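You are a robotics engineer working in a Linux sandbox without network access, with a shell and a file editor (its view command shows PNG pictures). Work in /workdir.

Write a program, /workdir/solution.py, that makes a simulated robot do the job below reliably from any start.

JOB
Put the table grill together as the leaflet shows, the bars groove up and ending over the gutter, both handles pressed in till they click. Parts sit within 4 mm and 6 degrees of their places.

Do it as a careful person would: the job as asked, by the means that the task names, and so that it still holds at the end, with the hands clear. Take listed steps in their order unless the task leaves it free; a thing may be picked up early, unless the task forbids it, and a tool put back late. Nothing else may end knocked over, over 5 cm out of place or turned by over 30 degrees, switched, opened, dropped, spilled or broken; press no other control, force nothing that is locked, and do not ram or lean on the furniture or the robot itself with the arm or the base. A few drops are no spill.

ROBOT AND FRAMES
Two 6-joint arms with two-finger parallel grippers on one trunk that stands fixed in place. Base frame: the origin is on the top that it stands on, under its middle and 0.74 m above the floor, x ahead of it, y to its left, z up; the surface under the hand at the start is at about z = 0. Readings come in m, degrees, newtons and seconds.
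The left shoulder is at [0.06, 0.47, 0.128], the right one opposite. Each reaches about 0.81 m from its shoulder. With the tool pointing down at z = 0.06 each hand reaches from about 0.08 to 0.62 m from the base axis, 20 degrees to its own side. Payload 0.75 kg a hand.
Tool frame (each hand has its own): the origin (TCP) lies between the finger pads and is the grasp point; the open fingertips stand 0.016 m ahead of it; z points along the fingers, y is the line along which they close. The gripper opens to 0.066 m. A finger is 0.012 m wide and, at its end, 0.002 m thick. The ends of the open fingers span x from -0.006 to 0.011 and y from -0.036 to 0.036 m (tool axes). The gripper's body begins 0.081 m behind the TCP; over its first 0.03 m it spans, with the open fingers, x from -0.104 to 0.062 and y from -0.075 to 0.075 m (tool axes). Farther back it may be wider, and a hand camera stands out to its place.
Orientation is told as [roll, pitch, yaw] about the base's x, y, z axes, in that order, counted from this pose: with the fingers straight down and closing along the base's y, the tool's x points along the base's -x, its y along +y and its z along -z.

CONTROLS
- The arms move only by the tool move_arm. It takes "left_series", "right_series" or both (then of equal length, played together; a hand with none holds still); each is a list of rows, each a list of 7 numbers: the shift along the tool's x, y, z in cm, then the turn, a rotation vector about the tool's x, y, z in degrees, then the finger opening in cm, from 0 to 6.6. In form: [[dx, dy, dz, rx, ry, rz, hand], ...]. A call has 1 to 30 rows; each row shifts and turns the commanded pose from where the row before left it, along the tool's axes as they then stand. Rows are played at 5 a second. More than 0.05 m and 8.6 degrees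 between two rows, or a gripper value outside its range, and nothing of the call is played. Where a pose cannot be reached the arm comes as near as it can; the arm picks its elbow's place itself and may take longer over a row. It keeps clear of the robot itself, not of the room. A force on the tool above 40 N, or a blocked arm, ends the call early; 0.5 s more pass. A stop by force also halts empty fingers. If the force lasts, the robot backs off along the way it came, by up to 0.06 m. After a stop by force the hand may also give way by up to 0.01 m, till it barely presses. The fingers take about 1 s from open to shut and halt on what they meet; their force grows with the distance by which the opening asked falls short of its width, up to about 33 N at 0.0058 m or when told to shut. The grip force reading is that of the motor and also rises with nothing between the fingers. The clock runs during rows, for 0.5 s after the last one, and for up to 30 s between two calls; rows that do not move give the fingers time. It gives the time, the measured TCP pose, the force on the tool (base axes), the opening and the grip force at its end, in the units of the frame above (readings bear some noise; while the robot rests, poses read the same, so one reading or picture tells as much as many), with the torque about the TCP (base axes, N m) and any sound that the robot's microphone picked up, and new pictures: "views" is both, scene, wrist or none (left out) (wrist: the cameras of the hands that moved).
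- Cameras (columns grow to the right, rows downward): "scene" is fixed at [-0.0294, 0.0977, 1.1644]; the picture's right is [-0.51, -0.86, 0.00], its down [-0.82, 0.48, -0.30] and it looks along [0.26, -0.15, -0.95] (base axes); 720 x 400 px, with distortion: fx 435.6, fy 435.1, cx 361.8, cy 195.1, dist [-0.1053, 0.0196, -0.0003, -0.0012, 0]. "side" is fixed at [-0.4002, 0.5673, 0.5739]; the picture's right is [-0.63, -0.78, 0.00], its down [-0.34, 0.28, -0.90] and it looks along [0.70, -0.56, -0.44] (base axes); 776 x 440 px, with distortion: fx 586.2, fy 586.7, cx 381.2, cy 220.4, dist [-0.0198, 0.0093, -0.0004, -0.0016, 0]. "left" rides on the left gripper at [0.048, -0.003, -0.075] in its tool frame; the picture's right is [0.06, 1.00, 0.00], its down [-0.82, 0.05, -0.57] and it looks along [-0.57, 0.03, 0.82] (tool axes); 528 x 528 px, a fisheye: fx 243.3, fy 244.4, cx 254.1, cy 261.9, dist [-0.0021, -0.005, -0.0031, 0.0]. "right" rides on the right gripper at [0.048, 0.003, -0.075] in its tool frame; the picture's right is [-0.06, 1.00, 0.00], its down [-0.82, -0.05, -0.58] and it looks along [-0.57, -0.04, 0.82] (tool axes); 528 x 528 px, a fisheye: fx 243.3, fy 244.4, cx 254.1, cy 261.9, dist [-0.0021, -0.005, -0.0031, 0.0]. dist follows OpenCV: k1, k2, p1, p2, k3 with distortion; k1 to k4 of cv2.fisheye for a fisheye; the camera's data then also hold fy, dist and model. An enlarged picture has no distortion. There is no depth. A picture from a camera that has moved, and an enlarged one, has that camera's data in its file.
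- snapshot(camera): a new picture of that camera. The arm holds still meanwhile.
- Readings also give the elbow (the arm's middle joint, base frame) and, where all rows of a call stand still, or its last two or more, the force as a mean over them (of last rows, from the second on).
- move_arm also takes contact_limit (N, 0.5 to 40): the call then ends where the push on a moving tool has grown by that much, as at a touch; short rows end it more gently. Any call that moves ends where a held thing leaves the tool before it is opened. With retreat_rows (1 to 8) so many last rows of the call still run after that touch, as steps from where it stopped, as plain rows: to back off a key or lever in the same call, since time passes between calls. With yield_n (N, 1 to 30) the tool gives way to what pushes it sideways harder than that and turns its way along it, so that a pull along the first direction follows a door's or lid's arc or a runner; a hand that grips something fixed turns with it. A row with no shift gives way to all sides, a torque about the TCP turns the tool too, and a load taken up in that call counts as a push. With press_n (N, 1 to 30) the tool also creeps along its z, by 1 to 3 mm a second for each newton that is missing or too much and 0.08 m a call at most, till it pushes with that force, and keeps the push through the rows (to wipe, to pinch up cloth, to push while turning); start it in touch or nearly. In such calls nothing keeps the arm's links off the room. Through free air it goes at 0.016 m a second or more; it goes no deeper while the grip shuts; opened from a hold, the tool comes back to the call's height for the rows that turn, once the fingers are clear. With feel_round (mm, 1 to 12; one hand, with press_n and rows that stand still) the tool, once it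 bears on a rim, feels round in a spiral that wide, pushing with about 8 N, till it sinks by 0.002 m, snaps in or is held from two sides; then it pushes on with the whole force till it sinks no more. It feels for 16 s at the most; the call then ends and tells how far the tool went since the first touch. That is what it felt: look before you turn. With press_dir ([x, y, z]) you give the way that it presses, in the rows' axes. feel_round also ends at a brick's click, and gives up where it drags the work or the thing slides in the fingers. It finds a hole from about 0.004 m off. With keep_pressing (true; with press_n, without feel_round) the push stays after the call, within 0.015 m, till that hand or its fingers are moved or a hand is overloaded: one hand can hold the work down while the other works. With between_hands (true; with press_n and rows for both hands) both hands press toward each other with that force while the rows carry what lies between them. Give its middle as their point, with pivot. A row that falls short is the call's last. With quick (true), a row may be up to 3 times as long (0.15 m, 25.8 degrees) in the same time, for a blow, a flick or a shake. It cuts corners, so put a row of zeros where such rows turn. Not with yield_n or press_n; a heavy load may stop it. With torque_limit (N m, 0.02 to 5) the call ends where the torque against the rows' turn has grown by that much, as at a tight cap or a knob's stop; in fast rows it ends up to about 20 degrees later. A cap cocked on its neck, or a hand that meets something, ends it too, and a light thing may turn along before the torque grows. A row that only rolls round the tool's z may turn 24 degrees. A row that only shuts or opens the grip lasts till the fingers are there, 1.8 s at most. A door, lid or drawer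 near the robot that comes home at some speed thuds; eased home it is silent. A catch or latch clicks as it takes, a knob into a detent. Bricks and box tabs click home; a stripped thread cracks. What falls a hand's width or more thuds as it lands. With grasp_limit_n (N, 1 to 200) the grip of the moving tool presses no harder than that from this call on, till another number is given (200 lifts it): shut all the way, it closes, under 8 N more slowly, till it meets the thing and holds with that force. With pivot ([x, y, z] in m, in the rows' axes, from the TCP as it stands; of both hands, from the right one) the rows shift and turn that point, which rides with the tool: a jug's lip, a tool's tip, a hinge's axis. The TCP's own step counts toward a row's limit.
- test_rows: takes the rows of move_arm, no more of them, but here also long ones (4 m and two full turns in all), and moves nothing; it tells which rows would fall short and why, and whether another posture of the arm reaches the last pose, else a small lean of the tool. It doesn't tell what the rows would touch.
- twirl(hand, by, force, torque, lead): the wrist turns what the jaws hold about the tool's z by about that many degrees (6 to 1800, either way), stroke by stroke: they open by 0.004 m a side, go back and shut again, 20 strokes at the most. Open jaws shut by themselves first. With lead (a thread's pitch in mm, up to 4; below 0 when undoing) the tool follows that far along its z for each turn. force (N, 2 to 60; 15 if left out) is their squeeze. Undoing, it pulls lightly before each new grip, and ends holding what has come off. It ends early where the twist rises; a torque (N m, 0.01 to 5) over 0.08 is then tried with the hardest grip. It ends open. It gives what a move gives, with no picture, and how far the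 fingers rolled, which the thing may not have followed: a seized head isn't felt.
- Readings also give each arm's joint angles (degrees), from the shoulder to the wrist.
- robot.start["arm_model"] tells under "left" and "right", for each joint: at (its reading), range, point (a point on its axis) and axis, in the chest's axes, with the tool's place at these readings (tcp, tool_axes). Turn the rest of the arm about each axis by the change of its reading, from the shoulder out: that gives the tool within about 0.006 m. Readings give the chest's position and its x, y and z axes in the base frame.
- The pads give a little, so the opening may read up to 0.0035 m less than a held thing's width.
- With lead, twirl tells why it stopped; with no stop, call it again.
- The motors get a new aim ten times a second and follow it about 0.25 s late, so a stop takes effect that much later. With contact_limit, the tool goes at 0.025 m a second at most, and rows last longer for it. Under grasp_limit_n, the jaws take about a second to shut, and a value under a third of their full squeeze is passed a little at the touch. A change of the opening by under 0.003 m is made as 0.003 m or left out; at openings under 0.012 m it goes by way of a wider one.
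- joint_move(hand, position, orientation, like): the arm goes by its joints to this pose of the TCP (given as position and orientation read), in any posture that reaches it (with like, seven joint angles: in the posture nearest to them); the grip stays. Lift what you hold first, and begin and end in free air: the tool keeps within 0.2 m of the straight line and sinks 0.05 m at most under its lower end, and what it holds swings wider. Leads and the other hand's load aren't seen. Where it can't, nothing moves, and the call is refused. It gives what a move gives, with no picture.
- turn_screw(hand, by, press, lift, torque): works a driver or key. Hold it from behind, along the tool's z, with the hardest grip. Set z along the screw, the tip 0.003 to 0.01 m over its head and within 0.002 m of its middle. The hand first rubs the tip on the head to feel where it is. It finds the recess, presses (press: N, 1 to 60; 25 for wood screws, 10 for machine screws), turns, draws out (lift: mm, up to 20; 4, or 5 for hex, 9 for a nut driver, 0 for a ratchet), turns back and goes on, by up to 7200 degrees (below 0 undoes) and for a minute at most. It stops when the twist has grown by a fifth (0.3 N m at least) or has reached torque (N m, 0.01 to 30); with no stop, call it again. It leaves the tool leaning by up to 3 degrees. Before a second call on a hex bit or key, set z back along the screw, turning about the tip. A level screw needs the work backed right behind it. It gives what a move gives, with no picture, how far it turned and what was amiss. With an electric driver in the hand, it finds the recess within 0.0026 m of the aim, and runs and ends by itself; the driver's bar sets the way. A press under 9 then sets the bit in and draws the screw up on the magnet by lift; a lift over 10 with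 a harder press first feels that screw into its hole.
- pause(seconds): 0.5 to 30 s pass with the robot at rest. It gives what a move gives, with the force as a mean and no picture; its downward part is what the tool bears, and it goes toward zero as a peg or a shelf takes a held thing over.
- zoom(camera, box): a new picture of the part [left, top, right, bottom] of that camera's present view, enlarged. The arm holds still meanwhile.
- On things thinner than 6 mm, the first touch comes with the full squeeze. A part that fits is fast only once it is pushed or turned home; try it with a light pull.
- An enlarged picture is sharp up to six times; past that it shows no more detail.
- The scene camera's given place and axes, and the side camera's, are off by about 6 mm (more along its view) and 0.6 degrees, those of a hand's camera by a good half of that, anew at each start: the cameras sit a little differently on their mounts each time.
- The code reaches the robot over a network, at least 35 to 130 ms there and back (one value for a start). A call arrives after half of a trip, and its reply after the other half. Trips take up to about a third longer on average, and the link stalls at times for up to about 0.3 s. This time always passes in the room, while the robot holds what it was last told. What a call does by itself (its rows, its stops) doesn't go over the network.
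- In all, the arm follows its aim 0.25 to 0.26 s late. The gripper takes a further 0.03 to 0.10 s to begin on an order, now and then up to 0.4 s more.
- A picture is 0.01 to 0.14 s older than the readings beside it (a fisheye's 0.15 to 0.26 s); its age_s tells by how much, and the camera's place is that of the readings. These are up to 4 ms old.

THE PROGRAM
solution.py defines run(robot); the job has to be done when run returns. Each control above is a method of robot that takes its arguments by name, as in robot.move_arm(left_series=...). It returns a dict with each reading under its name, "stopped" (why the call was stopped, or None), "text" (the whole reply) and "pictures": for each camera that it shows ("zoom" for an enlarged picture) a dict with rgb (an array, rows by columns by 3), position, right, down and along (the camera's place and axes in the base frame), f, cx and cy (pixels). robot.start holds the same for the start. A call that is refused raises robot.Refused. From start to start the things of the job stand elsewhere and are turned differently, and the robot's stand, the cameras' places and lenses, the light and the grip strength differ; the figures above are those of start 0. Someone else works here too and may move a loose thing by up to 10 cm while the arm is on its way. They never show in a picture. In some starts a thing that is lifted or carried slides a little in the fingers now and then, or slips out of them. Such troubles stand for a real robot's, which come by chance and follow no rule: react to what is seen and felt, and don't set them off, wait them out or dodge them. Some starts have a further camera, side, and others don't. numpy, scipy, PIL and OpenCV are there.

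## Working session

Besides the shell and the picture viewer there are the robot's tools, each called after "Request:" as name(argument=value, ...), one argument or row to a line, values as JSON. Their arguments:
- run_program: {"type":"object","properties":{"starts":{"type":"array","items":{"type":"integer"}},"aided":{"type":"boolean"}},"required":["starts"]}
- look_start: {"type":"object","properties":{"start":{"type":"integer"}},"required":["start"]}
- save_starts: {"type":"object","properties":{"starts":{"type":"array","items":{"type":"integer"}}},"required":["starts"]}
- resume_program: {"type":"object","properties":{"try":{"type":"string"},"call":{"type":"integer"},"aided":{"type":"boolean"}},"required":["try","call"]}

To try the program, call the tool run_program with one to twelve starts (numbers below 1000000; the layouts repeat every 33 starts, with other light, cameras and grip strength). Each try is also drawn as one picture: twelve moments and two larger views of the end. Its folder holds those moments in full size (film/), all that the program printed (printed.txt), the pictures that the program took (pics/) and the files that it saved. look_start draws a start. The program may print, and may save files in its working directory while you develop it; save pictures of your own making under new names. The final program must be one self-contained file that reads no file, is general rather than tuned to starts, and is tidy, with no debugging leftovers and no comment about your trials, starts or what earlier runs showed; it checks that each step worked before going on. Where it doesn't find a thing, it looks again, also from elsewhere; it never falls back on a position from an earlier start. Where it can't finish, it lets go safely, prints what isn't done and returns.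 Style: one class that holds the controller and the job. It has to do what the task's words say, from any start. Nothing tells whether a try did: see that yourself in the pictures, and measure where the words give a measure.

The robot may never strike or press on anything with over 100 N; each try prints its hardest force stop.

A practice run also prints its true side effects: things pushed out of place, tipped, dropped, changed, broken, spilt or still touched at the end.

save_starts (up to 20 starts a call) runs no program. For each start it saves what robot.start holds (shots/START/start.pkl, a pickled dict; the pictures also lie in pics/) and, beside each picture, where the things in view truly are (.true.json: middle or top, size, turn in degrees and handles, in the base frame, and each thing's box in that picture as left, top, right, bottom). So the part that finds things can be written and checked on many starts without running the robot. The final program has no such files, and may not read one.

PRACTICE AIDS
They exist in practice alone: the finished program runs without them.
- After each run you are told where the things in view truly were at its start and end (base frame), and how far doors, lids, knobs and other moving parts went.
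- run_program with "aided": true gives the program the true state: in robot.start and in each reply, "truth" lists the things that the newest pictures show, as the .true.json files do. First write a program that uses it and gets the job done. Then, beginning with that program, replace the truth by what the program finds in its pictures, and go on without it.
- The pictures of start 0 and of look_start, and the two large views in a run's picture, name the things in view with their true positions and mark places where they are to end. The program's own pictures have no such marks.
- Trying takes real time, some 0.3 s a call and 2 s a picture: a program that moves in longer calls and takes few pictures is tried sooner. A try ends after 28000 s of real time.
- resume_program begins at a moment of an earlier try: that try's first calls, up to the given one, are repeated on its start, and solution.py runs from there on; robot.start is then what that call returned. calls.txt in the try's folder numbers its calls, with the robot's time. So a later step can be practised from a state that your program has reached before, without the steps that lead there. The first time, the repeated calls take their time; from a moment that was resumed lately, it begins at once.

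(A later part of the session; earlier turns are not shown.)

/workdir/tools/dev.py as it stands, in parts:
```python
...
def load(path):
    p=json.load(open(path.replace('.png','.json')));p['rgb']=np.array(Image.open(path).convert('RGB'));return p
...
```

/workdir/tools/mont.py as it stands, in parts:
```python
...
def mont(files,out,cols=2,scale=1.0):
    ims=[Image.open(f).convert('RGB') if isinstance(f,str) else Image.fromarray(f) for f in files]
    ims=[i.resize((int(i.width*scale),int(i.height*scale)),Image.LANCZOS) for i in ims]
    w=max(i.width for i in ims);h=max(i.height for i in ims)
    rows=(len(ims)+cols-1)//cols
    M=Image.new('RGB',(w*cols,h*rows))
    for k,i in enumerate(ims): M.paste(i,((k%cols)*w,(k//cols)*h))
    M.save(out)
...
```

```bash
cd /workdir; cat tools/models0.py tools/collect.py tools/dev.py tools/mont.py
```

```text
import sys;sys.path.insert(0,'/workdir/src')
from a_geom import *
FB=dict(L=125,W=79,z0=22,H=95,wall=3,floor=3,lugx=143,lugy=40,lugz0=60,lugz1=88,hx=134,hy=28,hr=3.2,sy=55,sg=3,st=3,sx=114,sz0=50,sz1=101,sfz=78,
  px=102,py0=10,py1=62,pw=4,pz=29,bx=50,bw=8,by=117,bz0=52,bz1=55,bl=3,blz=63,cx=95,cy=102,cr=23,cri=20,cz0=14,cz1=24,lx0=108,lx1=124,ly0=62,ly1=77,ldx=8,ldy=6,bi=84,biz=80)
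FB.update(z0=28,H=93,lugz1=89,lugz0=65,bz0=66,bz1=69,blz=77,pz=35,cz0=14,cz1=23,sz0=48,lx1=121,lx0=105,ly1=75,ly0=60)
def firebox(p):
    g=Record(**p);S=tray(g.L,g.W,(g.z0,g.H),g.wall,g.floor);R=[]
    for s in(-1,1):
        S.append(box((s*g.L,s*g.lugx),(-g.lugy,g.lugy),(g.lugz0,g.lugz1)))
        S.append(box((s*g.px,s*(g.px+g.pw)),(-g.py1-g.pw,g.py1+g.pw),(g.z0+1,g.pz)))
        S.append(box((-g.px,g.px),(s*g.py1,s*(g.py1+g.pw)),(g.z0+1,g.pz)))
        S.append(box((s*g.bx-g.bw,s*g.bx+g.bw),(-g.W,-g.by),(g.bz0,g.bz1)))
        S.append(box((s*g.bx-g.bw,s*g.bx+g.bw),(-g.by+g.bl,-g.by),(g.bz0,g.blz)))
        S.append(box((s*g.bx-g.bw,s*g.bx+g.bw),(-g.W,-g.bi),(g.bz0,g.biz)))
        for t in(-1,1):
            R.append(((s*g.hx,t*g.hy),g.hr,g.lugz1))
            for u in(-1,1): S.append(box((s*g.sx,s*(g.L-g.wall)),(t*g.sy+u*g.sg,t*g.sy+u*(g.sg+g.st)),(g.sz0,g.sz1)))
            S.append(box((s*g.sx,s*(g.L-g.wall)),(t*g.sy-g.sg,t*g.sy+g.sg),(g.sfz-3,g.sfz)))
            top=box((s*g.lx0,s*g.lx1),(t*g.ly0,t*g.ly1),(g.z0,));S.append(np.vstack([top,top+[s*g.ldx,t*g.ldy,-g.z0]]))
    S.append(box((-g.px,g.px),(-g.py0,g.py0),(g.z0+1,g.pz)))
    S.append(prism(circle((g.cx,-g.cy),g.cr),2,(g.cz0,g.cz1)));R.append(((g.cx,-g.cy),g.cri,g.cz1))
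    return S,R
def draw(view,camera,shape,T,im=None,scale=1,blockers=(),col=(0,255,0),gamma=0.6):
    if im is None: im=cv2.resize((255*(view.rgb/255.)**gamma).astype(np.uint8),None,fx=scale,fy=scale,interpolation=cv2.INTER_CUBIC)
    i=visible_edges(view,camera,shape,T,blockers);M=inv(camera)@T
    a=project(view,apply(M,shape.mid[i]-0.6*shape.half[i]));b=project(view,apply(M,shape.mid[i]+0.6*shape.half[i]))
    for p,q in zip((a+.5)*scale-.5,(b+.5)*scale-.5): cv2.line(im,tuple(np.round(p*16).astype(int)),tuple(np.round(q*16).astype(int)),col,1,cv2.LINE_AA,4)
    return im
def closeups(name):
    import glob,pickle
    out=[]
    for f in sorted(glob.glob('/workdir/runs/00[56]_start*/log.pkl')):
        d=pickle.load(open(f,'rb'))
        for c,t,q in d['close']:
            if name in t['name']: out.append((f.split('/')[-2],c,t,make_view(q)))
    return out
def firebox(p):
    g=Record(**p);S=tray(g.L,g.W,(g.z0,g.H),g.wall,g.floor);R=[]
    for s in(-1,1):
        S.append(box((s*g.L,s*g.lugx),(-g.lugy,g.lugy),(g.lugz0,g.lugz1)))
        S.append(box((s*g.px,s*(g.px+g.pw)),(-g.py1-g.pw,g.py1+g.pw),(g.z0+1,g.pz)))
        S.append(box((-g.px,g.px),(s*g.py1,s*(g.py1+g.pw)),(g.z0+1,g.pz)))
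        S.append(box((s*g.bx-g.bw,s*g.bx+g.bw),(-g.W,-g.by),(g.bz0,g.bz1)))
        S.append(box((s*g.bx-g.bw,s*g.bx+g.bw),(-g.by+g.bl,-g.by),(g.bz0,g.blz)))
        S.append(box((s*g.bx-g.bw,s*g.bx+g.bw),(-g.W,-g.bi),(g.bz0,g.blz)))
        for t in(-1,1):
            R.append(((s*g.hx,t*g.hy),g.hr,g.lugz1))
            top,fl=(g.sz1,g.sfz) if t>0 else (g.sz1b,g.sfzb)
            for u in(-1,1):
                y=lambda a:t*g.sy+u*a
                S.append(prism([(y(g.sg),g.sz0),(y(g.sg+g.st),g.sz0),(y(g.sg+g.st),top),(y(g.sg+g.chy),top),(y(g.sg),top-g.chz)],0,(s*g.sx,s*(g.L-g.wall))))
            S.append(box((s*g.sx,s*(g.L-g.wall)),(t*g.sy-g.sg,t*g.sy+g.sg),(fl-g.sft,fl)))
            top=box((s*g.lx0,s*g.lx1),(t*g.ly0,t*g.ly1),(g.z0,));S.append(np.vstack([top,top+[s*g.ldx,t*g.ldy,-g.z0]]))
    S.append(box((-g.px,g.px),(-g.py0,g.py0),(g.z0+1,g.pz0)))
    S.append(prism(circle((g.cx,-g.cy),g.cr),2,(g.cz0,g.cz1)));R.append(((g.cx,-g.cy),g.cri,g.cz1));R.append(((g.cx,-g.cy),g.cri2,g.czf))
    return S,R
def pan(p):
    g=Record(**p);return tray(g.x,g.y,(0,g.z),g.wall,g.floor),[]
def cup(p):
    g=Record(**p);return [np.vstack([prism(circle((0,0),g.r,24),2,(g.ch,g.z)),prism(circle((0,0),g.r-g.cr,24),2,(0,))])],[((0,0),g.ri,g.z)]
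def bar(p):
    g=Record(**p);S=[]
    for s in(-1,1):
        S.append(prism([(0,0),(s*g.w,g.v),(s*(g.w-g.t),g.vi),(0,g.b)],0,(-g.x,g.x)))
        S.append(prism([(s*g.w,g.v),(s*g.w,g.z),(s*(g.w-g.t),g.z),(s*(g.w-g.t),g.vi)],0,(-g.x,g.x)))
    return S,[]
def rail(p):
    g=Record(**p);n=[-95,-57,-19,19,57,95];zz=g.z-g.d
    S=[prism([(a,0),(b,0),(b,zz),(b-g.w,g.z),(a+g.w,g.z),(a,zz)],1,(-g.t,g.t)) for a,b in zip(n,n[1:])]
    S+=[prism([(s*95,0),(s*(g.x-g.c),0),(s*g.x,g.cz),(s*g.x,g.z),(s*(95+g.w),g.z),(s*95,zz)],1,(-g.t,g.t)) for s in(-1,1)]
    return S,[]
def handle(p):
    g=Record(**p)
    S=[np.vstack([prism(circle((0,0),g.r),0,(-g.x+g.c,g.x-g.c)),prism(circle((0,0),g.re),0,(-g.x,g.x))])]
    for s in(-1,1):
        c=(s*g.px,0)
        S.append(np.vstack([prism(circle(c,g.pr,16),2,(-5,-g.tip+g.tl)),prism(circle(c,g.tr,16),2,(-g.tip,))]))
        S.append(prism(circle(c,g.cr,16),2,(-g.c0,-g.c1)))
    return S,[]
def railrack(p):
    g=Record(**p);S=[box((-g.x,g.x),(-g.y,g.y),(0,g.z))]
    for s in(-1,1):
        for a,b in((-g.y2,-25-g.g),(-25+g.g,25-g.g),(25+g.g,g.y2)): S.append(box((s*g.bx-g.bw,s*g.bx+g.bw),(a,b),(g.z,g.bz)))
    return S,[]
def block(p):
    g=Record(**p);return [box((-g.x,g.x),(-g.y,g.y),(0,g.z))],[((s*g.hx,t*g.hy),g.hr,g.z) for s in(-1,1) for t in(-1,1)]
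def barrack(p):
    g=Record(**p);n=[-95,-57,-19,19,57,95];S=[]
    for u in(-1,1):
        e=(u*g.y-g.t,u*g.y+g.t)
        S+=[prism([(a,0),(b,0),(b,g.zz),(b-g.w,g.z),(a+g.w,g.z),(a,g.zz)],1,e) for a,b in zip(n,n[1:])]
        S+=[prism([(s*95,0),(s*g.x,0),(s*g.x,g.z),(s*(95+g.w),g.z),(s*95,g.zz)],1,e) for s in(-1,1)]
    return S,[]
def fingers(p,gap):
    g=Record(**p);S=[]
    for s in(-1,1):
        lv=lambda x,yi,yo,z:[(u*x,s*(gap/2+y),z) for u in(-1,1) for y in(yi,yo)]
        S.append(np.array(lv(g.x0,g.i0,g.o0,g.z0)+lv(g.x1,g.i1,g.o1,g.z1),float))
    return S,[]
FG=dict(x0=6,i0=0,o0=2,z0=16,x1=22,i1=4,o1=22,z1=-30)
def finger(p,s):
    g=Record(**p)
    lv=lambda x,yi,yo,z:[(g.xc+u*x,s*y,z) for u in(-1,1) for y in(yi,yo)]
    S=[np.array(lv(g.x0,g.i0,g.o0,g.z0)+lv(g.x1,g.i1,g.o1,g.z1),float)]
    for u in(-1,1):
        S.append(prism(circle((g.xc+u*g.kx,g.kz),g.kr,16),1,(s*g.ki,s*g.ko)))
    S.append(box((g.xc-g.bx,g.xc+g.bx),(s*g.ki,s*g.ko),(g.z1,-78)))
    return S
def fingers(p,gap): return [c+[0,s*gap/2,0] for s in(-1,1) for c in finger(p,s)],[]
FG=dict(xc=2.5,x0=6,i0=0,o0=1.5,z0=16,x1=22,i1=5,o1=25,z1=-38,kx=16,kz=-47,kr=11,ki=6,ko=25,bx=20)
import numpy as np, pickle
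from scipy.spatial.transform import Rotation as Rot
R0=np.diag([-1.,1,-1])
def pose(r,h):
    T=np.eye(4);T[:3,:3]=Rot.from_euler('xyz',r[h+'_orientation'],degrees=True).as_matrix()@R0;T[:3,3]=r[h+'_position'];return T
def mk(p,rpy):
    T=np.eye(4);T[:3,:3]=Rot.from_euler('xyz',rpy,degrees=True).as_matrix()@R0;T[:3,3]=p;return T
def rows(A,B,g,n):
    rv=Rot.from_matrix(A[:3,:3].T@B[:3,:3]).as_rotvec()
    out=[];R=A[:3,:3]
    for i in range(n):
        out.append([*(R.T@(B[:3,3]-A[:3,3])/n*100),*np.degrees(rv/n),g]);R=R@Rot.from_rotvec(rv/n).as_matrix()
    return [[float(v) for v in r] for r in out]
def proj(p,P):
    Q=(P-p['position'])@np.column_stack([p['right'],p['down'],p['along']]);a,b=Q[...,0]/Q[...,2],Q[...,1]/Q[...,2]
    k1,k2,p1,p2,k3=p['dist'];r2=a*a+b*b;g=1+r2*(k1+r2*(k2+r2*k3))
    a,b=a*g+2*p1*a*b+p2*(r2+2*a*a),b*g+p1*(r2+2*b*b)+2*p2*a*b
    return np.stack([p['f']*a+p['cx'],p['fy']*b+p['cy']],-1)
def run(robot):
    cmd={h:pose(robot.start,h) for h in ('left','right')}
    for p,yaw in (([0.33,0.47,0.32],0),([0.2,0.72,0.3],50),([-0.02,0.8,0.25],100)):
        T={'left':mk(p,[0,0,yaw]),'right':mk([p[0],-p[1],p[2]],[0,0,-yaw])}
        r=robot.move_arm(**{h+'_series':rows(cmd[h],T[h],6.6,14) for h in T});cmd=T
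        print(r['stopped'],r['left_position'],r['right_position'])
    r=robot.snapshot(camera='scene');base=r['pictures']['scene'];truth=r['truth']
    G=np.stack(np.meshgrid(np.arange(0.05,0.78,0.02),np.arange(-0.68,0.73,0.02),[0.0]),-1).reshape(-1,3)
    uv=proj(base,G);H,W=base['rgb'].shape[:2]
    uv=uv[(uv[:,0]>0)&(uv[:,0]<W)&(uv[:,1]>0)&(uv[:,1]<H)]
    z=np.clip(base['position'][2]/base['f']/0.0008,2,6);w,h=W/z,H/z
    lo,hi=uv.min(0),uv.max(0);tiles=[]
    for y in np.linspace(lo[1],hi[1]-h,int(np.ceil((hi[1]-lo[1]-h)/(h-8)))+1):
        row=uv[(uv[:,1]>y-3)&(uv[:,1]<y+h+3)];a,b=row[:,0].min(),row[:,0].max()
        for x in np.linspace(a,b-w,int(max(0,np.ceil((b-a-w)/(w-8))))+1):
            x=np.clip(x,0,W-w)
            tiles.append(robot.zoom(camera='scene',box=[int(x),int(y),int(x+w),int(y+h)])['pictures']['zoom'])
    print(len(tiles),z)
    close=[]
    for cam in ('scene','side'):
        base2=robot.snapshot(camera=cam)['pictures'][cam];H,W=base2['rgb'].shape[:2]
        bars=0
        for t in truth:
            if 'brick' in t['name']: continue
            if 'bar' in t['name']:
                if t['centre'][2]>0.015 or cam=='scene':
                    bars+=1
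                    if bars>1: continue
            c=np.array(t['centre']);R=Rot.from_euler('z',t['yaw'],degrees=True).as_matrix()
            sz=np.array(t['size'])/2+0.01
            if t['tilt']>20: sz=np.full(3,sz.max())*[1,1,.3]
            P=np.array([[a,b,d] for a in(-1,1) for b in(-1,1) for d in(-1,1)])*sz@R.T+c
            u=proj(base2,P);lo=np.maximum(u.min(0),0);hi=np.minimum(u.max(0),[W,H])
            if (hi-lo).min()<8: continue
            q=robot.zoom(camera=cam,box=[int(v) for v in (*lo,*hi)])['pictures']['zoom'];close.append((cam,t,q))
    pickle.dump(dict(start=robot.start,base=base,truth=truth,tiles=tiles,close=close),open('log.pkl','wb'))
import json, numpy as np, cv2, pickle, glob
from PIL import Image
from scipy.spatial.transform import Rotation as Rot
def load(path):
    p=json.load(open(path.replace('.png','.json')));p['rgb']=np.array(Image.open(path).convert('RGB'));return p
def camT(p):
    R=np.column_stack([p['right'],p['down'],p['along']]);u,_,vt=np.linalg.svd(R);T=np.eye(4);T[:3,:3]=u@vt;T[:3,3]=p['position'];return T
def proj(p,P,T=None):
    T=camT(p) if T is None else T
    Q=(P-T[:3,3])@T[:3,:3];x,y,z=Q[...,0],Q[...,1],Q[...,2]
    if p.get('model')=='fisheye':
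        r=np.hypot(x,y)+1e-12;t=np.arctan2(r,z);k=p['dist'];t2=t*t
        s=t*(1+t2*(k[0]+t2*(k[1]+t2*(k[2]+t2*k[3]))))/r;a,b=x*s,y*s
    else:
        a,b=x/z,y/z
        if 'dist' in p:
            k1,k2,p1,p2,k3=p['dist'];r2=a*a+b*b;g=1+r2*(k1+r2*(k2+r2*k3))
            a,b=a*g+2*p1*a*b+p2*(r2+2*a*a),b*g+p1*(r2+2*b*b)+2*p2*a*b
    return np.stack([p['f']*a+p['cx'],p.get('fy',p['f'])*b+p['cy']],-1)
def frame(c,yaw):
    T=np.eye(4);T[:3,:3]=Rot.from_euler('z',yaw,degrees=True).as_matrix();T[:3,3]=c;return T
def ortho(p,F,xr,yr,res,z=0,T=None,plane='xy',gamma=1.0,grid=0.01):
    xs=np.arange(xr[0],xr[1],res);ys=np.arange(yr[1],yr[0],-res);X,Y=np.meshgrid(xs,ys);Z=np.full_like(X,z)
    P=np.stack({'xy':(X,Y,Z),'xz':(X,Z,Y),'yz':(Z,X,Y)}[plane],-1)@F[:3,:3].T+F[:3,3]
    uv=proj(p,P,T).astype(np.float32)
    im=cv2.remap(p['rgb'],uv[...,0],uv[...,1],cv2.INTER_CUBIC)
    im=np.ascontiguousarray((255*(im/255.)**gamma).astype(np.uint8))
    if grid:
        ov=im.copy()
        for x in np.arange(np.ceil(xr[0]/grid)*grid,xr[1],grid):
            c=int(round((x-xr[0])/res));cv2.line(ov,(c,0),(c,im.shape[0]),(0,255,0),1)
            if round(x/grid)%2==0: cv2.putText(im,'%d'%round(x*1000),(c-12,12),0,0.38,(255,255,0),1);cv2.putText(ov,'%d'%round(x*1000),(c-12,12),0,0.38,(255,255,0),1)
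        for y in np.arange(np.ceil(yr[0]/grid)*grid,yr[1],grid):
            c=int(round((yr[1]-y)/res));cv2.line(ov,(0,c),(im.shape[1],c),(0,255,0),1)
            if round(y/grid)%2==0: cv2.putText(im,'%d'%round(y*1000),(0,c+4),0,0.38,(255,255,0),1);cv2.putText(ov,'%d'%round(y*1000),(0,c+4),0,0.38,(255,255,0),1)
        im=cv2.addWeighted(im,0.8,ov,0.2,0)
    return im
def save(im,f): Image.fromarray(im).save(f)
import sys
from PIL import Image
def mont(files,out,cols=2,scale=1.0):
    ims=[Image.open(f).convert('RGB') if isinstance(f,str) else Image.fromarray(f) for f in files]
    ims=[i.resize((int(i.width*scale),int(i.height*scale)),Image.LANCZOS) for i in ims]
    w=max(i.width for i in ims);h=max(i.height for i in ims)
    rows=(len(ims)+cols-1)//cols
    M=Image.new('RGB',(w*cols,h*rows))
    for k,i in enumerate(ims): M.paste(i,((k%cols)*w,(k//cols)*h))
    M.save(out)
if __name__=='__main__':
    mont(sys.argv[4:],sys.argv[1],int(sys.argv[2]),float(sys.argv[3]))
```

View /workdir/start0/pics/000_side.png

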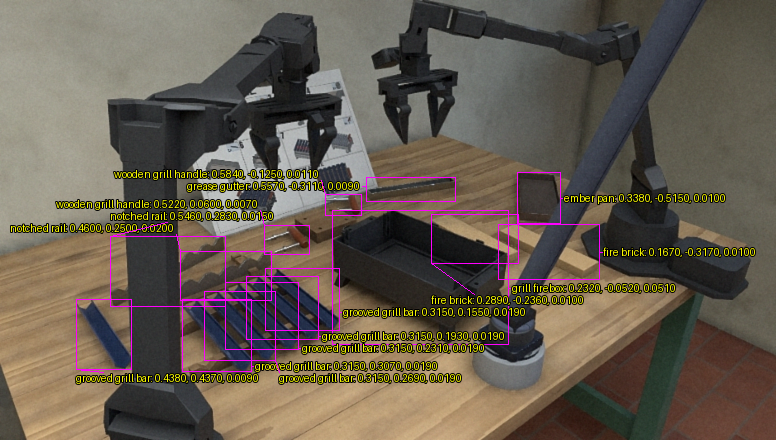

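```bash
cd /workdir; python3 - <<'E'
import pickle,json
s=pickle.load(open('shots/0/start.pkl','rb'))
print(s.keys())
print(json.dumps(s['arm_model'],default=str)[:3000])
import glob
print(glob.glob('shots/0/*'),glob.glob('shots/0/pics/*'))
d=pickle.load(open('runs/005_start0/log.pkl','rb'))
for t in d['truth']: print(t)
print({k:(v if k!='rgb' else v.shape) for k,v in s['pictures']['left'].items()})
E
ls runs; cat runs/004_start0/calls.txt | head -8
```

```text
dict_keys(['stopped', 'text', 'time', 'left_position', 'left_orientation', 'left_ft_force', 'left_moment', 'left_finger_gap', 'left_grip_force', 'left_joint angles', 'left_elbow', 'right_position', 'right_orientation', 'right_ft_force', 'right_moment', 'right_finger_gap', 'right_grip_force', 'right_joint angles', 'right_elbow', 'chest position', 'chest axes', 'pictures', 'arm_model'])
{"left": {"at": [51.08, 12.87, 0.0, 68.93, 0.04, 99.38, 50.89], "range": [[-175.0, 175.0], [-104.0, 70.0], [0.0, 0.0], [2.0, 178.0], [-175.0, 175.0], [-105.0, 126.0], [-175.0, 175.0]], "point": [[0.06, 0.47, -0.048], [0.06, 0.47, 0.0], [0.06, 0.47, 0.0], [0.1384, 0.3729, 0.2792], [0.2628, 0.2188, 0.3078], [0.325, 0.1418, 0.322], [0.3236, 0.1435, 0.2173]], "axis": [[0.0, 0.0, -1.0], [0.778, 0.6282, 0.0], [0.0, 0.0, 0.0], [0.778, 0.6282, 0.0], [-0.6218, 0.7701, -0.1426], [0.7781, 0.6281, -0.0007], [0.0135, -0.0156, 0.9998]], "slides": [false, false, false, false, false, false, false], "tcp": [0.3223, 0.1449, 0.1223], "tool_axes": [[-0.9999, 0.0026, 0.0128], [0.0028, 0.9999, 0.0156], [-0.0127, 0.0156, -0.9998]]}, "right": {"at": [52.39, 19.37, 0.0, 59.44, -0.06, 102.47, 51.86], "range": [[-175.0, 175.0], [-104.0, 70.0], [0.0, 0.0], [2.0, 178.0], [-175.0, 175.0], [-105.0, 126.0], [-175.0, 175.0]], "point": [[0.06, -0.47, -0.048], [0.06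, -0.47, 0.0], [0.06, -0.47, 0.0], [0.155, -0.3467, 0.2633], [0.2747, -0.1912, 0.3021], [0.3346, -0.1135, 0.3215], [0.3333, -0.1155, 0.2168]], "axis": [[0.0, 0.0, 1.0], [-0.7922, 0.6103, 0.0], [0.0, 0.0, 0.0], [-0.7922, 0.6103, 0.0], [0.5987, 0.7771, 0.194], [-0.792, 0.6105, -0.0011], [-0.0128, -0.0184, -0.9998]], "slides": [false, false, false, false, false, false, false], "tcp": [0.3321, -0.1172, 0.1218], "tool_axes": [[-0.9999, -0.0081, 0.0121], [-0.0084, 0.9998, -0.0183], [-0.012, -0.0184, -0.9998]]}}
['shots/0/start.pkl', 'shots/0/pics'] ['shots/0/pics/000_scene.png', 'shots/0/pics/000_left.json', 'shots/0/pics/000_left.png', 'shots/0/pics/000_side.true.json', 'shots/0/pics/000_scene.json', 'shots/0/pics/000_scene.true.json', 'shots/0/pics/000_right.true.json', 'shots/0/pics/000_right.png', 'shots/0/pics/000_left.true.json', 'shots/0/pics/000_side.json', 'shots/0/pics/000_right.json', 'shots/0/pics/000_side.png']
{'name': 'grill firebox', 'centre': [0.232, -0.052, 0.051], 'size': [0.286, 0.207, 0.101], 'yaw': 10.0, 'tilt': 0, 'foot_top_z': [0.0, 0.101]}
{'name': 'fire brick', 'centre': [0.289, -0.236, 0.01], 'size': [0.2, 0.05, 0.02], 'yaw': -3.0, 'tilt': 0, 'foot_top_z': [0.0, 0.02]}
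{'name': 'fire brick', 'centre': [0.167, -0.317, 0.01], 'size': [0.2, 0.05, 0.02], 'yaw': 0.0, 'tilt': 0, 'foot_top_z': [0.0, 0.02]}
{'name': 'ember pan', 'centre': [0.338, -0.515, 0.01], 'size': [0.239, 0.091, 0.019], 'yaw': -50.0, 'tilt': 0, 'foot_top_z': [0.0, 0.019]}
{'name': 'grease cup', 'centre': [0.438, -0.044, 0.017], 'size': [0.036, 0.036, 0.034], 'yaw': 95.0, 'tilt': 0, 'foot_top_z': [0.0, 0.034]}
{'name': 'grease gutter', 'centre': [0.557, -0.311, 0.009], 'size': [0.22, 0.027, 0.018], 'yaw': -108.0, 'tilt': 0, 'foot_top_z': [0.0, 0.018]}
{'name': 'notched rail', 'centre': [0.46, 0.25, 0.02], 'size': [0.242, 0.004, 0.03], 'yaw': -90.0, 'tilt': 0, 'foot_top_z': [0.005, 0.035]}
{'name': 'notched rail', 'centre': [0.546, 0.283, 0.015], 'size': [0.242, 0.004, 0.03], 'yaw': -74.0, 'tilt': 0, 'foot_top_z': [0.0, 0.03]}
{'name': 'grooved grill bar', 'centre': [0.438, 0.437, 0.009], 'size': [0.024, 0.19, 0.018], 'yaw': -89.0, 'tilt': 0, 'foot_top_z': [0.0, 0.018]}
{'name': 'grooved grill bar', 'centre': [0.315, 0.307, 0.019], 'size': [0.024, 0.19, 0.018], 'yaw': -90.0, 'tilt': 0, 'foot_top_z': [0.01, 0.028]}
{'name': 'grooved grill bar', 'centre': [0.315, 0.269, 0.019], 'size': [0.024, 0.19, 0.018], 'yaw': -90.0, 'tilt': 0, 'foot_top_z': [0.01, 0.028]}
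{'name': 'grooved grill bar', 'centre': [0.315, 0.231, 0.019], 'size': [0.024, 0.19, 0.018], 'yaw': -90.0, 'tilt': 0, 'foot_top_z': [0.01, 0.028]}
{'name': 'grooved grill bar', 'centre': [0.315, 0.193, 0.019], 'size': [0.024, 0.19, 0.018], 'yaw': -90.0, 'tilt': 0, 'foot_top_z': [0.01, 0.028]}
{'name': 'grooved grill bar', 'centre': [0.315, 0.155, 0.019], 'size': [0.024, 0.19, 0.018], 'yaw': -90.0, 'tilt': 0, 'foot_top_z': [0.01, 0.028]}
{'name': 'wooden grill handle', 'centre': [0.522, 0.06, 0.007], 'size': [0.019, 0.08, 0.072], 'yaw': 81.0, 'tilt': 85, 'foot_top_z': [-0.005, 0.02]}
{'name': 'wooden grill handle', 'centre': [0.584, -0.125, 0.011], 'size': [0.019, 0.08, 0.072], 'yaw': -119.0, 'tilt': 94, 'foot_top_z': [-0.001, 0.023]}
{'position': array([0.2762, 0.1395, 0.325 ]), 'right': array([-0.0578,  0.9982,  0.0162]), 'down': array([0.8241, 0.0385, 0.5651]), 'along': array([ 0.5635,  0.046 , -0.8249]), 'f': 243.3, 'cx': 254.1, 'cy': 261.9, 'fy': 244.4, 'dist': array([-0.0021, -0.005 , -0.0031,  0.    ]), 'model': 'fisheye', 'age_s': 0.177, 'rgb': (528, 528, 3)}
002_start0
003_start0
004_start0
005_start0
005_start2
006_start1
006_start12
006_start13
006_start19
006_start3
006_start4
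006_start5
007_start2
1 4.0 s move_arm
2 8.2 s move_arm
3 8.2 s snapshot
4 12.0 s move_arm
5 16.2 s move_arm
6 19.4 s move_arm
7 21.9 s move_arm
8 24.9 s move_arm
```

```bash
cd /workdir; ls pics | head; ls runs/002_start0 runs/002_start0/pics runs/003_start0 runs/003_start0/pics; ls /tmp/*.png | wc -l; ls /tmp/*leaf* ; cat runs/004_start0/solution.py 2>/dev/null | head -50; ls runs/004_start0
```

```text
runs/002_start0:
calls.txt
film
film.png
pics
printed.txt
solution.py

runs/002_start0/pics:
000_left.json
000_left.png
000_right.json
000_right.png
000_scene.json
000_scene.png
000_side.json
000_side.png
001_zoom.json
001_zoom.png
002_zoom.json
002_zoom.png
003_zoom.json
003_zoom.png
004_zoom.json
004_zoom.png
005_zoom.json
005_zoom.png
006_zoom.json
006_zoom.png
007_zoom.json
007_zoom.png
008_zoom.json
008_zoom.png

runs/003_start0:
calls.txt
film
film.png
pics
printed.txt
solution.py

runs/003_start0/pics:
000_left.json
000_left.png
000_right.json
000_right.png
000_scene.json
000_scene.png
000_side.json
000_side.png
001_zoom.json
001_zoom.png
002_zoom.json
002_zoom.png
003_zoom.json
003_zoom.png
004_zoom.json
004_zoom.png
005_zoom.json
005_zoom.png
006_zoom.json
006_zoom.png
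007_zoom.json
007_zoom.png
008_zoom.json
008_zoom.png
009_zoom.json
009_zoom.png
010_zoom.json
010_zoom.png
011_zoom.json
011_zoom.png
012_zoom.json
012_zoom.png
013_zoom.json
013_zoom.png
014_zoom.json
014_zoom.png
015_zoom.json
015_zoom.png
9
import numpy as np, pickle
from scipy.spatial.transform import Rotation as Rot
R0=np.diag([-1.,1,-1])
def pose(r,h):
    T=np.eye(4);T[:3,:3]=Rot.from_euler('xyz',r[h+'_orientation'],degrees=True).as_matrix()@R0;T[:3,3]=r[h+'_position'];return T
def mk(p,rpy):
    T=np.eye(4);T[:3,:3]=Rot.from_euler('xyz',rpy,degrees=True).as_matrix()@R0;T[:3,3]=p;return T
def rows(A,B,g,step=0.03,ang=7):
    rv=Rot.from_matrix(A[:3,:3].T@B[:3,:3]).as_rotvec()
    n=int(max(1,np.ceil(np.linalg.norm(B[:3,3]-A[:3,3])/step),np.ceil(np.degrees(np.linalg.norm(rv))/ang)))
    out=[];R=A[:3,:3]
    for i in range(n):
        out.append([*(R.T@(B[:3,3]-A[:3,3])/n*100),*np.degrees(rv/n),g]);R=R@Rot.from_rotvec(rv/n).as_matrix()
    return [[float(v) for v in r] for r in out]
def run(robot):
    log=[]
    cmd={h:pose(robot.start,h) for h in ('left','right')}
    def go(h,T,g=6.6,views=None,still=2):
        rs=rows(cmd[h],T,g)+[[0,0,0,0,0,0,g]]*still
        while rs:
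            kw={h+'_series':rs[:30]};rs=rs[30:]
            if views and not rs: kw['views']=views
            r=robot.move_arm(**kw)
        cmd[h]=T
        M=pose(r,h)
        print(h,np.round(T[:3,3],3),'err mm',np.round((M[:3,3]-T[:3,3])*1000,1),'deg',np.round(np.degrees(Rot.from_matrix(M[:3,:3]@T[:3,:3].T).as_rotvec()),1),r[h+'_ft_force'],r[h+'_joint angles'],r['stopped'],r['time'])
        log.append((h,T,r))
        return r
    r=go('left',mk([0.2,0.55,0.33],[0,0,0]));print(r['text'])
    go('right',mk([0.2,-0.55,0.33],[0,0,0]))
    r=robot.snapshot(camera='scene');log.append((None,None,r))
    fb=[t for t in robot.start['truth'] if 'firebox' in t['name']][0]
    c=np.array(fb['centre'])
    rng=np.random.default_rng(1)
    for h,s in (('right',-1),('left',1)):
        sh=np.array([0.06,0.47*s,0.128])
        k=0
        while k<22:
            p=np.array([c[0]+rng.uniform(-.15,.15),c[1]+s*rng.uniform(-.08,.25),rng.uniform(.15,.26)])
            az=np.degrees(np.arctan2(p[1]-sh[1],p[0]-sh[0]))
            R=Rot.from_euler('z',az,degrees=True)*Rot.from_euler('yx',[rng.uniform(-35,10),rng.uniform(-20,20)],degrees=True)*Rot.from_euler('z',rng.uniform(-100,100),degrees=True)
            T=np.eye(4);T[:3,:3]=R.as_matrix()@R0;T[:3,3]=p
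            w=p-0.2*T[:3,2]
            if np.linalg.norm(w-sh)>0.585: continue
            cam=T@[0.048,0,-0.075,1];al=T[:3,:3]@[-0.57,0,0.82];d=c-cam[:3]
            if d@al/np.linalg.norm(d)<0.75: continue
            if abs(Rot.from_matrix(cmd[h][:3,:3].T@T[:3,:3]).magnitude())>2.0: continue
            go(h,T,g=[6.6,6.6,4,2.4,0.4,0][k%6],views='wrist',still=4);k+=1
        go(h,mk([0.25,0.3*s,0.3],[0,0,-40*s]))
        go(h,mk([0.2,0.55*s,0.33],[0,0,0]))
calls.txt
film
film.png
log.pkl
pics
printed.txt
solution.pyls: cannot access '/tmp/*leaf*': No such file or directory
```

```bash
cd /workdir; python3 - <<'E'
import glob,sys
sys.path.insert(0,'tools')
from mont import mont
mont(sorted(glob.glob('runs/003_start0/pics/*zoom.png')),'/tmp/m_003.png',5,0.35)
E
cat runs/003_start0/solution.py | head -40
```

```text
import numpy as np
from PIL import Image
def run(robot):
    for cam,box in [('scene',[185,35,275,85]),('scene',[250,0,340,50]),('scene',[200,75,290,125]),('scene',[255,35,345,85]),('scene',[260,60,350,110]),
       ('side',[300,70,380,160]),('side',[290,130,380,200]),('side',[330,200,420,260]),('side',[420,240,510,300]),('side',[360,165,460,215]),('side',[500,165,600,230]),('side',[255,205,345,260]),
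       ('scene',[330,150,420,200]),('scene',[335,215,425,270]),('scene',[290,160,370,205])]:
        r=robot.zoom(camera=cam,box=box)
        print(r['text'])
```

View /tmp/m_003.png

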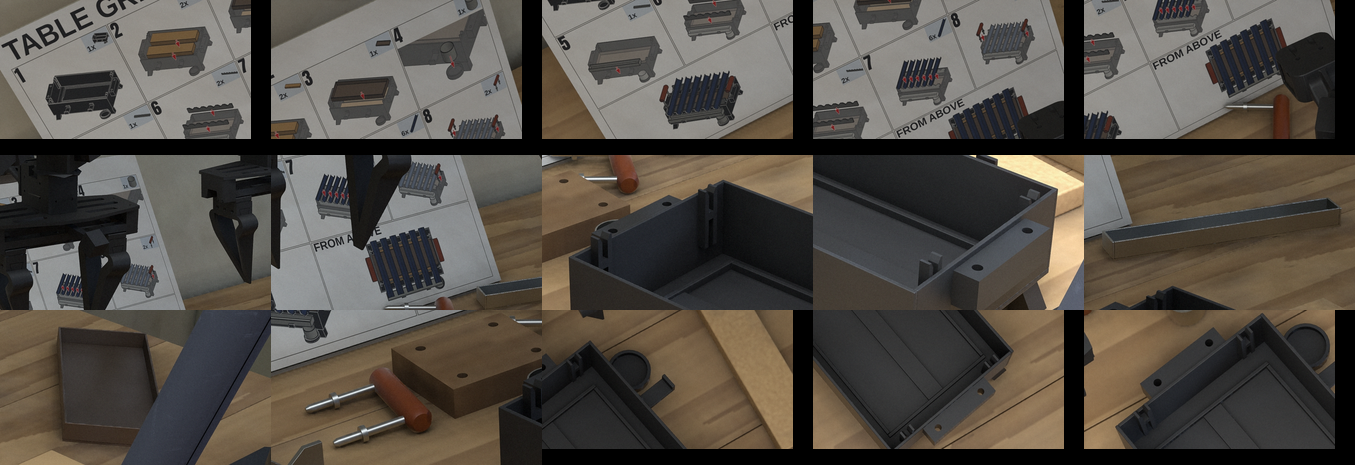

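```bash
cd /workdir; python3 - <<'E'
import pickle,json,numpy as np
np.set_printoptions(precision=4,suppress=True,linewidth=200)
for k in range(20):
    s=pickle.load(open(f'shots/{k}/start.pkl','rb'))
    m=s['arm_model']['left'];P=np.array(m['point']);A=np.array(m['axis']);n=np.linalg.norm
    t=json.load(open(f'shots/{k}/pics/000_scene.true.json'))
    t=t if isinstance(t,list) else t.get('things',t)
    fb=[x for x in t if 'firebox' in x['name']][0]
    print(k,s['chest position'],np.array(s['chest axes'])[0],P[1],n(P[3]-P[1]).round(4),n(P[5]-P[3]).round(4),n(m['tcp']-P[5]).round(4),fb['foot_top_z'],s['left_position'],s['left_orientation'],s['left_finger_gap'])
print(s['text'][:1500])
E
cat runs/004_start0/printed.txt | head -40
```

```text
0 [0.0001, -0.0001, 0.1279] [1.     0.0004 0.    ] [0.06 0.47 0.  ] 0.3058 0.3001 0.1997 [0.0, 0.101] [0.3223, 0.145, 0.2504] [0.9, 0.7, -0.1] 0.0659
1 [0.0001, 0.0001, 0.1282] [1.     0.0004 0.    ] [0.06 0.47 0.  ] 0.3059 0.3 0.1997 [0.0, 0.101] [0.2756, 0.2219, 0.3025] [0.8, 0.8, -0.2] 0.0659
2 [0.0001, 0.0, 0.128] [1. 0. 0.] [0.06 0.47 0.  ] 0.3059 0.3 0.1997 [0.0, 0.101] [0.3229, 0.3719, 0.2837] [0.4, 1.0, -0.1] 0.066
3 [-0.0001, -0.0, 0.1279] [1. 0. 0.] [0.06 0.47 0.  ] 0.3059 0.3 0.1998 [0.0, 0.101] [0.2905, 0.3014, 0.3036] [0.7, 0.9, 0.0] 0.066
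4 [-0.0, 0.0001, 0.128] [1. 0. 0.] [0.06 0.47 0.  ] 0.3059 0.3 0.1997 [0.0, 0.101] [0.3051, 0.1799, 0.2994] [0.9, 0.8, -0.2] 0.066
5 [-0.0, 0.0001, 0.128] [1.     0.0004 0.    ] [0.06 0.47 0.  ] 0.3059 0.3 0.1998 [0.0, 0.101] [0.3221, 0.1447, 0.2498] [1.0, 0.8, -0.3] 0.066
6 [0.0001, 0.0002, 0.1278] [1. 0. 0.] [0.06 0.47 0.  ] 0.3059 0.3 0.1997 [0.0, 0.101] [0.362, 0.459, 0.321] [0.2, 1.1, 0.1] 0.066
7 [-0.0002, 0.0001, 0.1281] [1. 0. 0.] [0.06 0.47 0.  ] 0.3059 0.3 0.1997 [0.0, 0.101] [0.3054, 0.3736, 0.2523] [0.4, 0.8, 0.0] 0.0661
8 [-0.0002, 0.0001, 0.128] [1. 0. 0.] [0.06 0.47 0.  ] 0.3059 0.3 0.1997 [0.0, 0.101] [0.3026, 0.2888, 0.2776] [0.6, 0.9, -0.1] 0.066
9 [-0.0001, 0.0001, 0.1279] [1. 0. 0.] [0.06 0.47 0.  ] 0.3059 0.3 0.1997 [0.0, 0.101] [0.2784, 0.2202, 0.3195] [0.7, 0.7, -0.1] 0.066
10 [0.0001, -0.0, 0.1281] [1. 0. 0.] [0.06 0.47 0.  ] 0.3059 0.2999 0.1997 [0.0, 0.101] [0.316, 0.2756, 0.3176] [0.7, 0.9, -0.1] 0.0659
11 [0.0, 0.0, 0.128] [1.     0.0004 0.    ] [0.06 0.47 0.  ] 0.3059 0.3 0.1997 [0.0, 0.101] [0.2689, 0.1074, 0.2846] [1.0, 0.6, -0.4] 0.0661
12 [0.0, 0.0001, 0.1279] [1. 0. 0.] [0.06 0.47 0.  ] 0.3059 0.3 0.1997 [0.0, 0.101] [0.3671, 0.3697, 0.2515] [0.5, 1.1, -0.1] 0.066
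13 [-0.0, -0.0001, 0.1281] [1. 0. 0.] [0.06 0.47 0.  ] 0.3059 0.3 0.1997 [0.0, 0.101] [0.3477, 0.2321, 0.2504] [0.7, 0.9, -0.2] 0.066
14 [-0.0001, 0.0, 0.128] [1. 0. 0.] [0.06 0.47 0.  ] 0.3059 0.2999 0.1997 [0.0, 0.101] [0.2831, 0.2125, 0.2865] [0.7, 0.7, -0.2] 0.066
15 [-0.0, -0.0, 0.1281] [1. 0. 0.] [0.06 0.47 0.  ] 0.3059 0.3 0.1997 [0.0, 0.101] [0.2985, 0.1905, 0.2504] [0.9, 0.7, -0.2] 0.066
16 [-0.0001, -0.0002, 0.1281] [1.     0.0004 0.    ] [0.06 0.47 0.  ] 0.3059 0.3 0.1997 [0.0, 0.101] [0.3407, 0.2426, 0.2503] [0.7, 0.9, -0.2] 0.0661
17 [-0.0, -0.0001, 0.1278] [1.     0.0004 0.    ] [0.06 0.47 0.  ] 0.3059 0.3 0.1997 [0.0, 0.101] [0.3125, 0.2792, 0.2828] [0.6, 0.8, 0.0] 0.066
18 [0.0001, -0.0001, 0.1281] [1. 0. 0.] [0.06 0.47 0.  ] 0.3059 0.3 0.1997 [0.0, 0.101] [0.3233, 0.1426, 0.2506] [0.8, 0.8, -0.4] 0.066
19 [0.0001, 0.0001, 0.128] [1. 0. 0.] [0.06 0.47 0.  ] 0.3059 0.3 0.1997 [0.0, 0.101] [0.3908, 0.3645, 0.2513] [0.4, 1.1, 0.0] 0.066
time: 0.0
left_position: [0.3908, 0.3645, 0.2513]
left_orientation: [0.4, 1.1, 0.0]
left_ft_force: [0.4, -0.3, -0.6]
left_moment: [-0.02, -0.01, 0.02]
left_finger_gap: 0.066
left_grip_force: 0.0
left_joint angles: [17.7, -1.4, 0.0, 87.3, 0.0, 95.3, 17.6]
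left_elbow: [0.1098, 0.4541, 0.4292]
right_position: [0.3003, -0.4697, 0.324]
right_orientation: [-0.1, 1.0, 0.4]
right_ft_force: [-0.1, -0.6, -0.7]
right_moment: [0.01, 0.0, 0.0]
right_finger_gap: 0.066
right_grip_force: 0.0
right_joint angles: [0.1, -19.0, 0.0, 91.1, -0.1, 109.0, -0.3]
right_elbow: [0.018, -0.47, 0.4312]
chest position: [0.0001, 0.0001, 0.128]
chest axes: [[1.0, 0.0, 0.0], [0.0, 1.0, 0.0], [0.0, 0.0, 1.0]]
left [0.2  0.55 0.33] err mm [-2.3 -0.9 -6.4] deg [-1.4  0.2 -0.1] [-0.4, -0.8, -2.3] [-31.3, -33.6, 0.0, 101.5, 1.2, 112.9, -31.0] None 4.0
time: 4.0
left_position: [0.1977, 0.5491, 0.3236]
left_orientation: [-1.4, 0.2, -0.1]
left_ft_force: [-0.4, -0.8, -2.3]
left_mean force: [-0.89, -0.58, -2.22]
left_moment: [0.05, -0.04, 0.03]
left_finger_gap: 0.0659
left_grip_force: 0.2
left_joint angles: [-31.3, -33.6, 0.0, 101.5, 1.2, 112.9, -31.0]
left_elbow: [-0.039, 0.4098, 0.411]
right_position: [0.3322, -0.1169, 0.2496]
right_orientation: [-1.0, 0.7, 0.5]
right_ft_force: [0.1, -0.4, 0.4]
right_mean force: [-0.12, 0.65, 0.43]
right_moment: [-0.06, 0.01, 0.01]
right_finger_gap: 0.0659
right_grip_force: 0.0
right_joint angles: [52.4, 19.4, 0.0, 59.5, 0.0, 102.4, 51.9]
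right_elbow: [0.1551, -0.3471, 0.391]
left joints allow a turn about the tool's z of: [140.0, -200.0]
chest position: [0.0001, -0.0001, 0.1279]
chest axes: [[1.0, 0.0, 0.0], [0.0, 1.0, 0.0], [0.0, 0.0, 1.0]]
right [ 0.2  -0.55  0.33] err mm [-2.4 -1.6 -5.4] deg [ 1.2  0.2 -0.1] [-1.4, 0.5, -2.6] [-31.8, -33.3, 0.0, 101.2, 1.0, 113.0, -31.4] None 8.2
right [ 0.181 -0.232  0.183] err mm [-0.8 -3.4 -0.1] deg [ 0.1 -0.2 -0.3] [0.4, -0.5, 0.5] [75.9, -25.8, 0.0, 126.1, -18.6, 69.1, 35.7] None 12.0
right [ 0.37  -0.211  0.21 ] err mm [-4.4 -2.4 -1.2] deg [ 0.1  0.3 -0.2] [-1.7, -1.4, -1.6] [47.5, -5.6, 0.0, 104.1, -17.4, 61.6, -83.2] None 16.2
right [ 0.237 -0.01   0.219] err mm [ 0.4 -3.3 -0.4] deg [-0.6 -0.4  0. ] [-1.7, -5.5, -1.0] [67.2, 28.7, 0.0, 50.8, 4.0, 100.9, -84.6] None 19.4
right [ 0.26  -0.058  0.242] err mm [-1.1  1.6 -4.1] deg [-0.6  0.2  0.7] [1.3, 3.7, 1.8] [64.2, 12.0, 0.0, 73.3, 0.4, 83.3, -51.3] None 21.9
right [ 0.126 -0.242  0.225] err mm [0.7 0.2 0.3] deg [-0.  -0.6 -0.1] [0.0, 1.3, 1.1] [84.1, -22.1, 0.0, 113.6, -12.6, 91.1, -49.9] None 24.9
right [0.139 0.001 0.244] err mm [-2.2 -0.9 -1.1] deg [-0.3 -0.7  0.5] [-1.8, -5.4, -3.3] [74.9, 30.6, 0.0, 43.9, 14.7, 110.4, 3.7] None 28.3
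right [0.164 0.026 0.221] err mm [-2.  -0.5  3. ] deg [ 0.1 -0.4  0.9] [-0.2, 0.3, 0.2] [73.2, 30.9, 0.0, 46.9, 13.5, 100.4, 40.7] None 30.9
right [ 0.147 -0.183  0.239] err mm [ 1.1  1.4 -1.9] deg [ 0.1 -0.5 -0.6] [-0.3, 2.8, 0.6] [81.5, -4.8, 0.0, 95.6, -13.0, 99.7, 12.5] None 33.8
right [ 0.35  -0.111  0.215] err mm [-3.9 -2.7 -2.2] deg [-0.4  0.5  0. ] [-1.1, -1.8, -0.5] [47.9, -1.4, 0.0, 101.2, 10.2, 47.4, -89.5] None 37.4
right [ 0.114 -0.181  0.192] err mm [ 2.9 -0.1 -0. ] deg [ 0.  -0.8  0.2] [0.2, 2.3, 1.1] [75.1, -13.2, 0.0, 111.5, 5.6, 79.6, 8.4] None 41.0
right [ 0.258 -0.249  0.23 ] err mm [-1.8 -0.9 -1.6] deg [-0.2  0.   0.6] [0.9, 1.0, 0.4] [49.9, -24.1, 0.0, 115.7, -2.5, 70.1, 27.7] None 43.8
right [ 0.374 -0.228  0.237] err mm [-2.3 -1.5 -0.1] deg [ 0.1  0.3 -0.2] [-1.5, -0.7, -1.0] [35.7, 6.2, 0.0, 80.6, 4.1, 92.5, -85.1] None 48.1
right [ 0.371 -0.105  0.182] err mm [-1.3 -3.   1.1] deg [0.2 0.2 0.3] [-1.9, -3.3, -1.3] [55.4, 27.3, 0.0, 61.0, -14.5, 96.2, -41.8] None 50.5
right [ 0.27  -0.201  0.207] err mm [-0.8  0.4 -0.2] deg [-0.2 -0.2 -0.2] [0.8, 2.8, -0.2] [55.4, -16.4, 0.0, 114.0, -6.2, 61.7, -83.6] None 53.5
right [ 0.142 -0.298  0.233] err mm [ 0.3 -1.1  1. ] deg [ 0.6 -0.8  0.1] [1.2, 0.3, 0.6] [56.0, -45.7, 0.0, 127.7, 7.8, 79.3, 15.9] None 57.9
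right [ 0.196 -0.138  0.152] err mm [-1.9 -4.8 -2.2] deg [-0.3 -0.5  0.5] [-1.4, -1.6, -0.6] [56.4, -5.2, 0.0, 114.1, 22.7, 63.6, 24.3] None 60.7
```

```bash
mkdir -p /workdir/data; cd /workdir; ls /tmp/*.py /tmp/*.pkl /tmp/*.json 2>/dev/null; cat tools/fitdims.py; python3 - <<'E'
import pickle,numpy as np
s,log=pickle.load(open('/workdir/runs/004_start0/log.pkl','rb'))
print(len(log));r=log[5][2];print(r.keys());print({k:(v if k!='rgb' else v.shape) for k,v in r['pictures']['right'].items()});print(r['right_position'],type(r['right_position']))
E
```

```text
/tmp/cam.pkl
/tmp/f1.py
/tmp/f2.py
/tmp/f3.py
/tmp/f4.py
/tmp/f5.py
/tmp/fb.pkl
/tmp/fb2.pkl
/tmp/fg.pkl
/tmp/g1.py
/tmp/g2.py
/tmp/g3.py
from models0 import *
from scipy.spatial import cKDTree
def refine(builder,p,views,names,rng_mm=3,iters=2,step=10,verbose=True,joint=True):
    """views: list of Record(view,T,C,blockers)"""
    for it in range(iters):
        sh=make_shape(*builder(p),step=step)
        D={}
        for n in names:
            q=dict(p);q[n]+=0.02;s2=make_shape(*builder(q),step=step)
            d,i=cKDTree(s2.mid).query(sh.mid);D[n]=np.where((d<0.06e-3)[:,None],(s2.mid[i]-sh.mid)/0.02,0)
        F=[]
        for w in views:
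            v=w.view
            r=fit_pose([(v,v.T,[(sh,np.eye(4))],w.blockers)],w.T0,w.C,tries=48,guess=w.T);w.T=r.T;w.support=r.support
            i=visible_edges(v,v.T,sh,w.T,w.blockers)
            f=measure_edges(v,v.T,apply(w.T,sh.mid[i]),sh.half[i]@w.T[:3,:3].T,w.T[:3,3],spread(rng_mm/3,0.001),most=8)
            f.P=np.column_stack([((D[n][i]@w.T[:3,:3].T)*f.jacobian[:,:3]).sum(1) for n in names]);F.append(f)
        off=np.vstack([np.pad(f.offsets,((0,0),(0,8-f.offsets.shape[1]))) for f in F]);st=np.vstack([np.pad(f.strength,((0,0),(0,8-f.offsets.shape[1]))) for f in F])*np.concatenate([f.weight for f in F])[:,None];P=np.vstack([f.P for f in F])
        x=np.zeros(len(names))
        for rep in range(2):
          for k,n in enumerate(names):
            m=np.abs(P[:,k])>0.1
            if m.sum()<3: continue
            vals=np.arange(-rng_mm,rng_mm+.01,0.05);base=P[m]@x-P[m,k]*x[k]
            sc=np.array([(st[m]*np.exp(-.5*((off[m]-(base+P[m,k]*a)[:,None])/0.7)**2)).max(1).sum() for a in vals])
            x[k]=vals[np.argmax(sc*(1-0.1*(vals/rng_mm)**2))]
        if joint:
            nv=len(F);J=np.zeros((len(P),len(names)+6*nv));J[:,:len(names)]=P;a=0;Pr=np.eye(J.shape[1])*1.0;mean=np.zeros(J.shape[1]);mean[:len(names)]=x
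            for j,(f,w) in enumerate(zip(F,views)):
                s=slice(len(names)+6*j,len(names)+6*j+6);J[a:a+len(f.P),s]=f.jacobian;a+=len(f.P);Pr[s,s]=inv(w.C);mean[s]=twist_between(w.T,w.T0)
            z=np.r_[x,np.zeros(6*nv)]
            for _ in range(15):
                fit=st*np.exp(-.5*((off-(J@z)[:,None])/0.8)**2);tg=(fit*off).sum(1)/(fit.sum(1)+1e-12);tr=fit.max(1)/(fit.max(1)+.3)
                z=np.linalg.solve((J.T*tr)@J+Pr,J.T@(tr*tg)+Pr@mean)
            x=z[:len(names)]
            for j,w in enumerate(views): w.T=nudged(w.T,z[len(names)+6*j:][:6])
        for n,a in zip(names,x): p[n]=round(p[n]+float(a),2)
        if verbose: print('support',round(np.mean([w.support for w in views]),3),flush=True)
    print({n:p[n] for n in names})
    return p
51
dict_keys(['stopped', 'text', 'time', 'left_position', 'left_orientation', 'left_ft_force', 'left_mean force', 'left_moment', 'left_finger_gap', 'left_grip_force', 'left_joint angles', 'left_elbow', 'right_position', 'right_orientation', 'right_ft_force', 'right_mean force', 'right_moment', 'right_finger_gap', 'right_grip_force', 'right_joint angles', 'right_elbow', "right joints allow a turn about the tool's z of", 'chest position', 'chest axes', 'truth', 'pictures'])
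{'position': array([ 0.283 , -0.0389,  0.2888]), 'right': array([-0.5137, -0.8578,  0.0172]), 'down': array([-0.6619,  0.409 ,  0.6282]), 'along': array([-0.5459,  0.3114, -0.7779]), 'f': 243.3, 'cx': 254.1, 'cy': 261.9, 'fy': 244.4, 'dist': array([-0.0021, -0.005 , -0.0031,  0.    ]), 'model': 'fisheye', 'age_s': 0.163, 'rgb': (528, 528, 3)}
[0.2372, -0.0135, 0.2182] <class 'list'>
```

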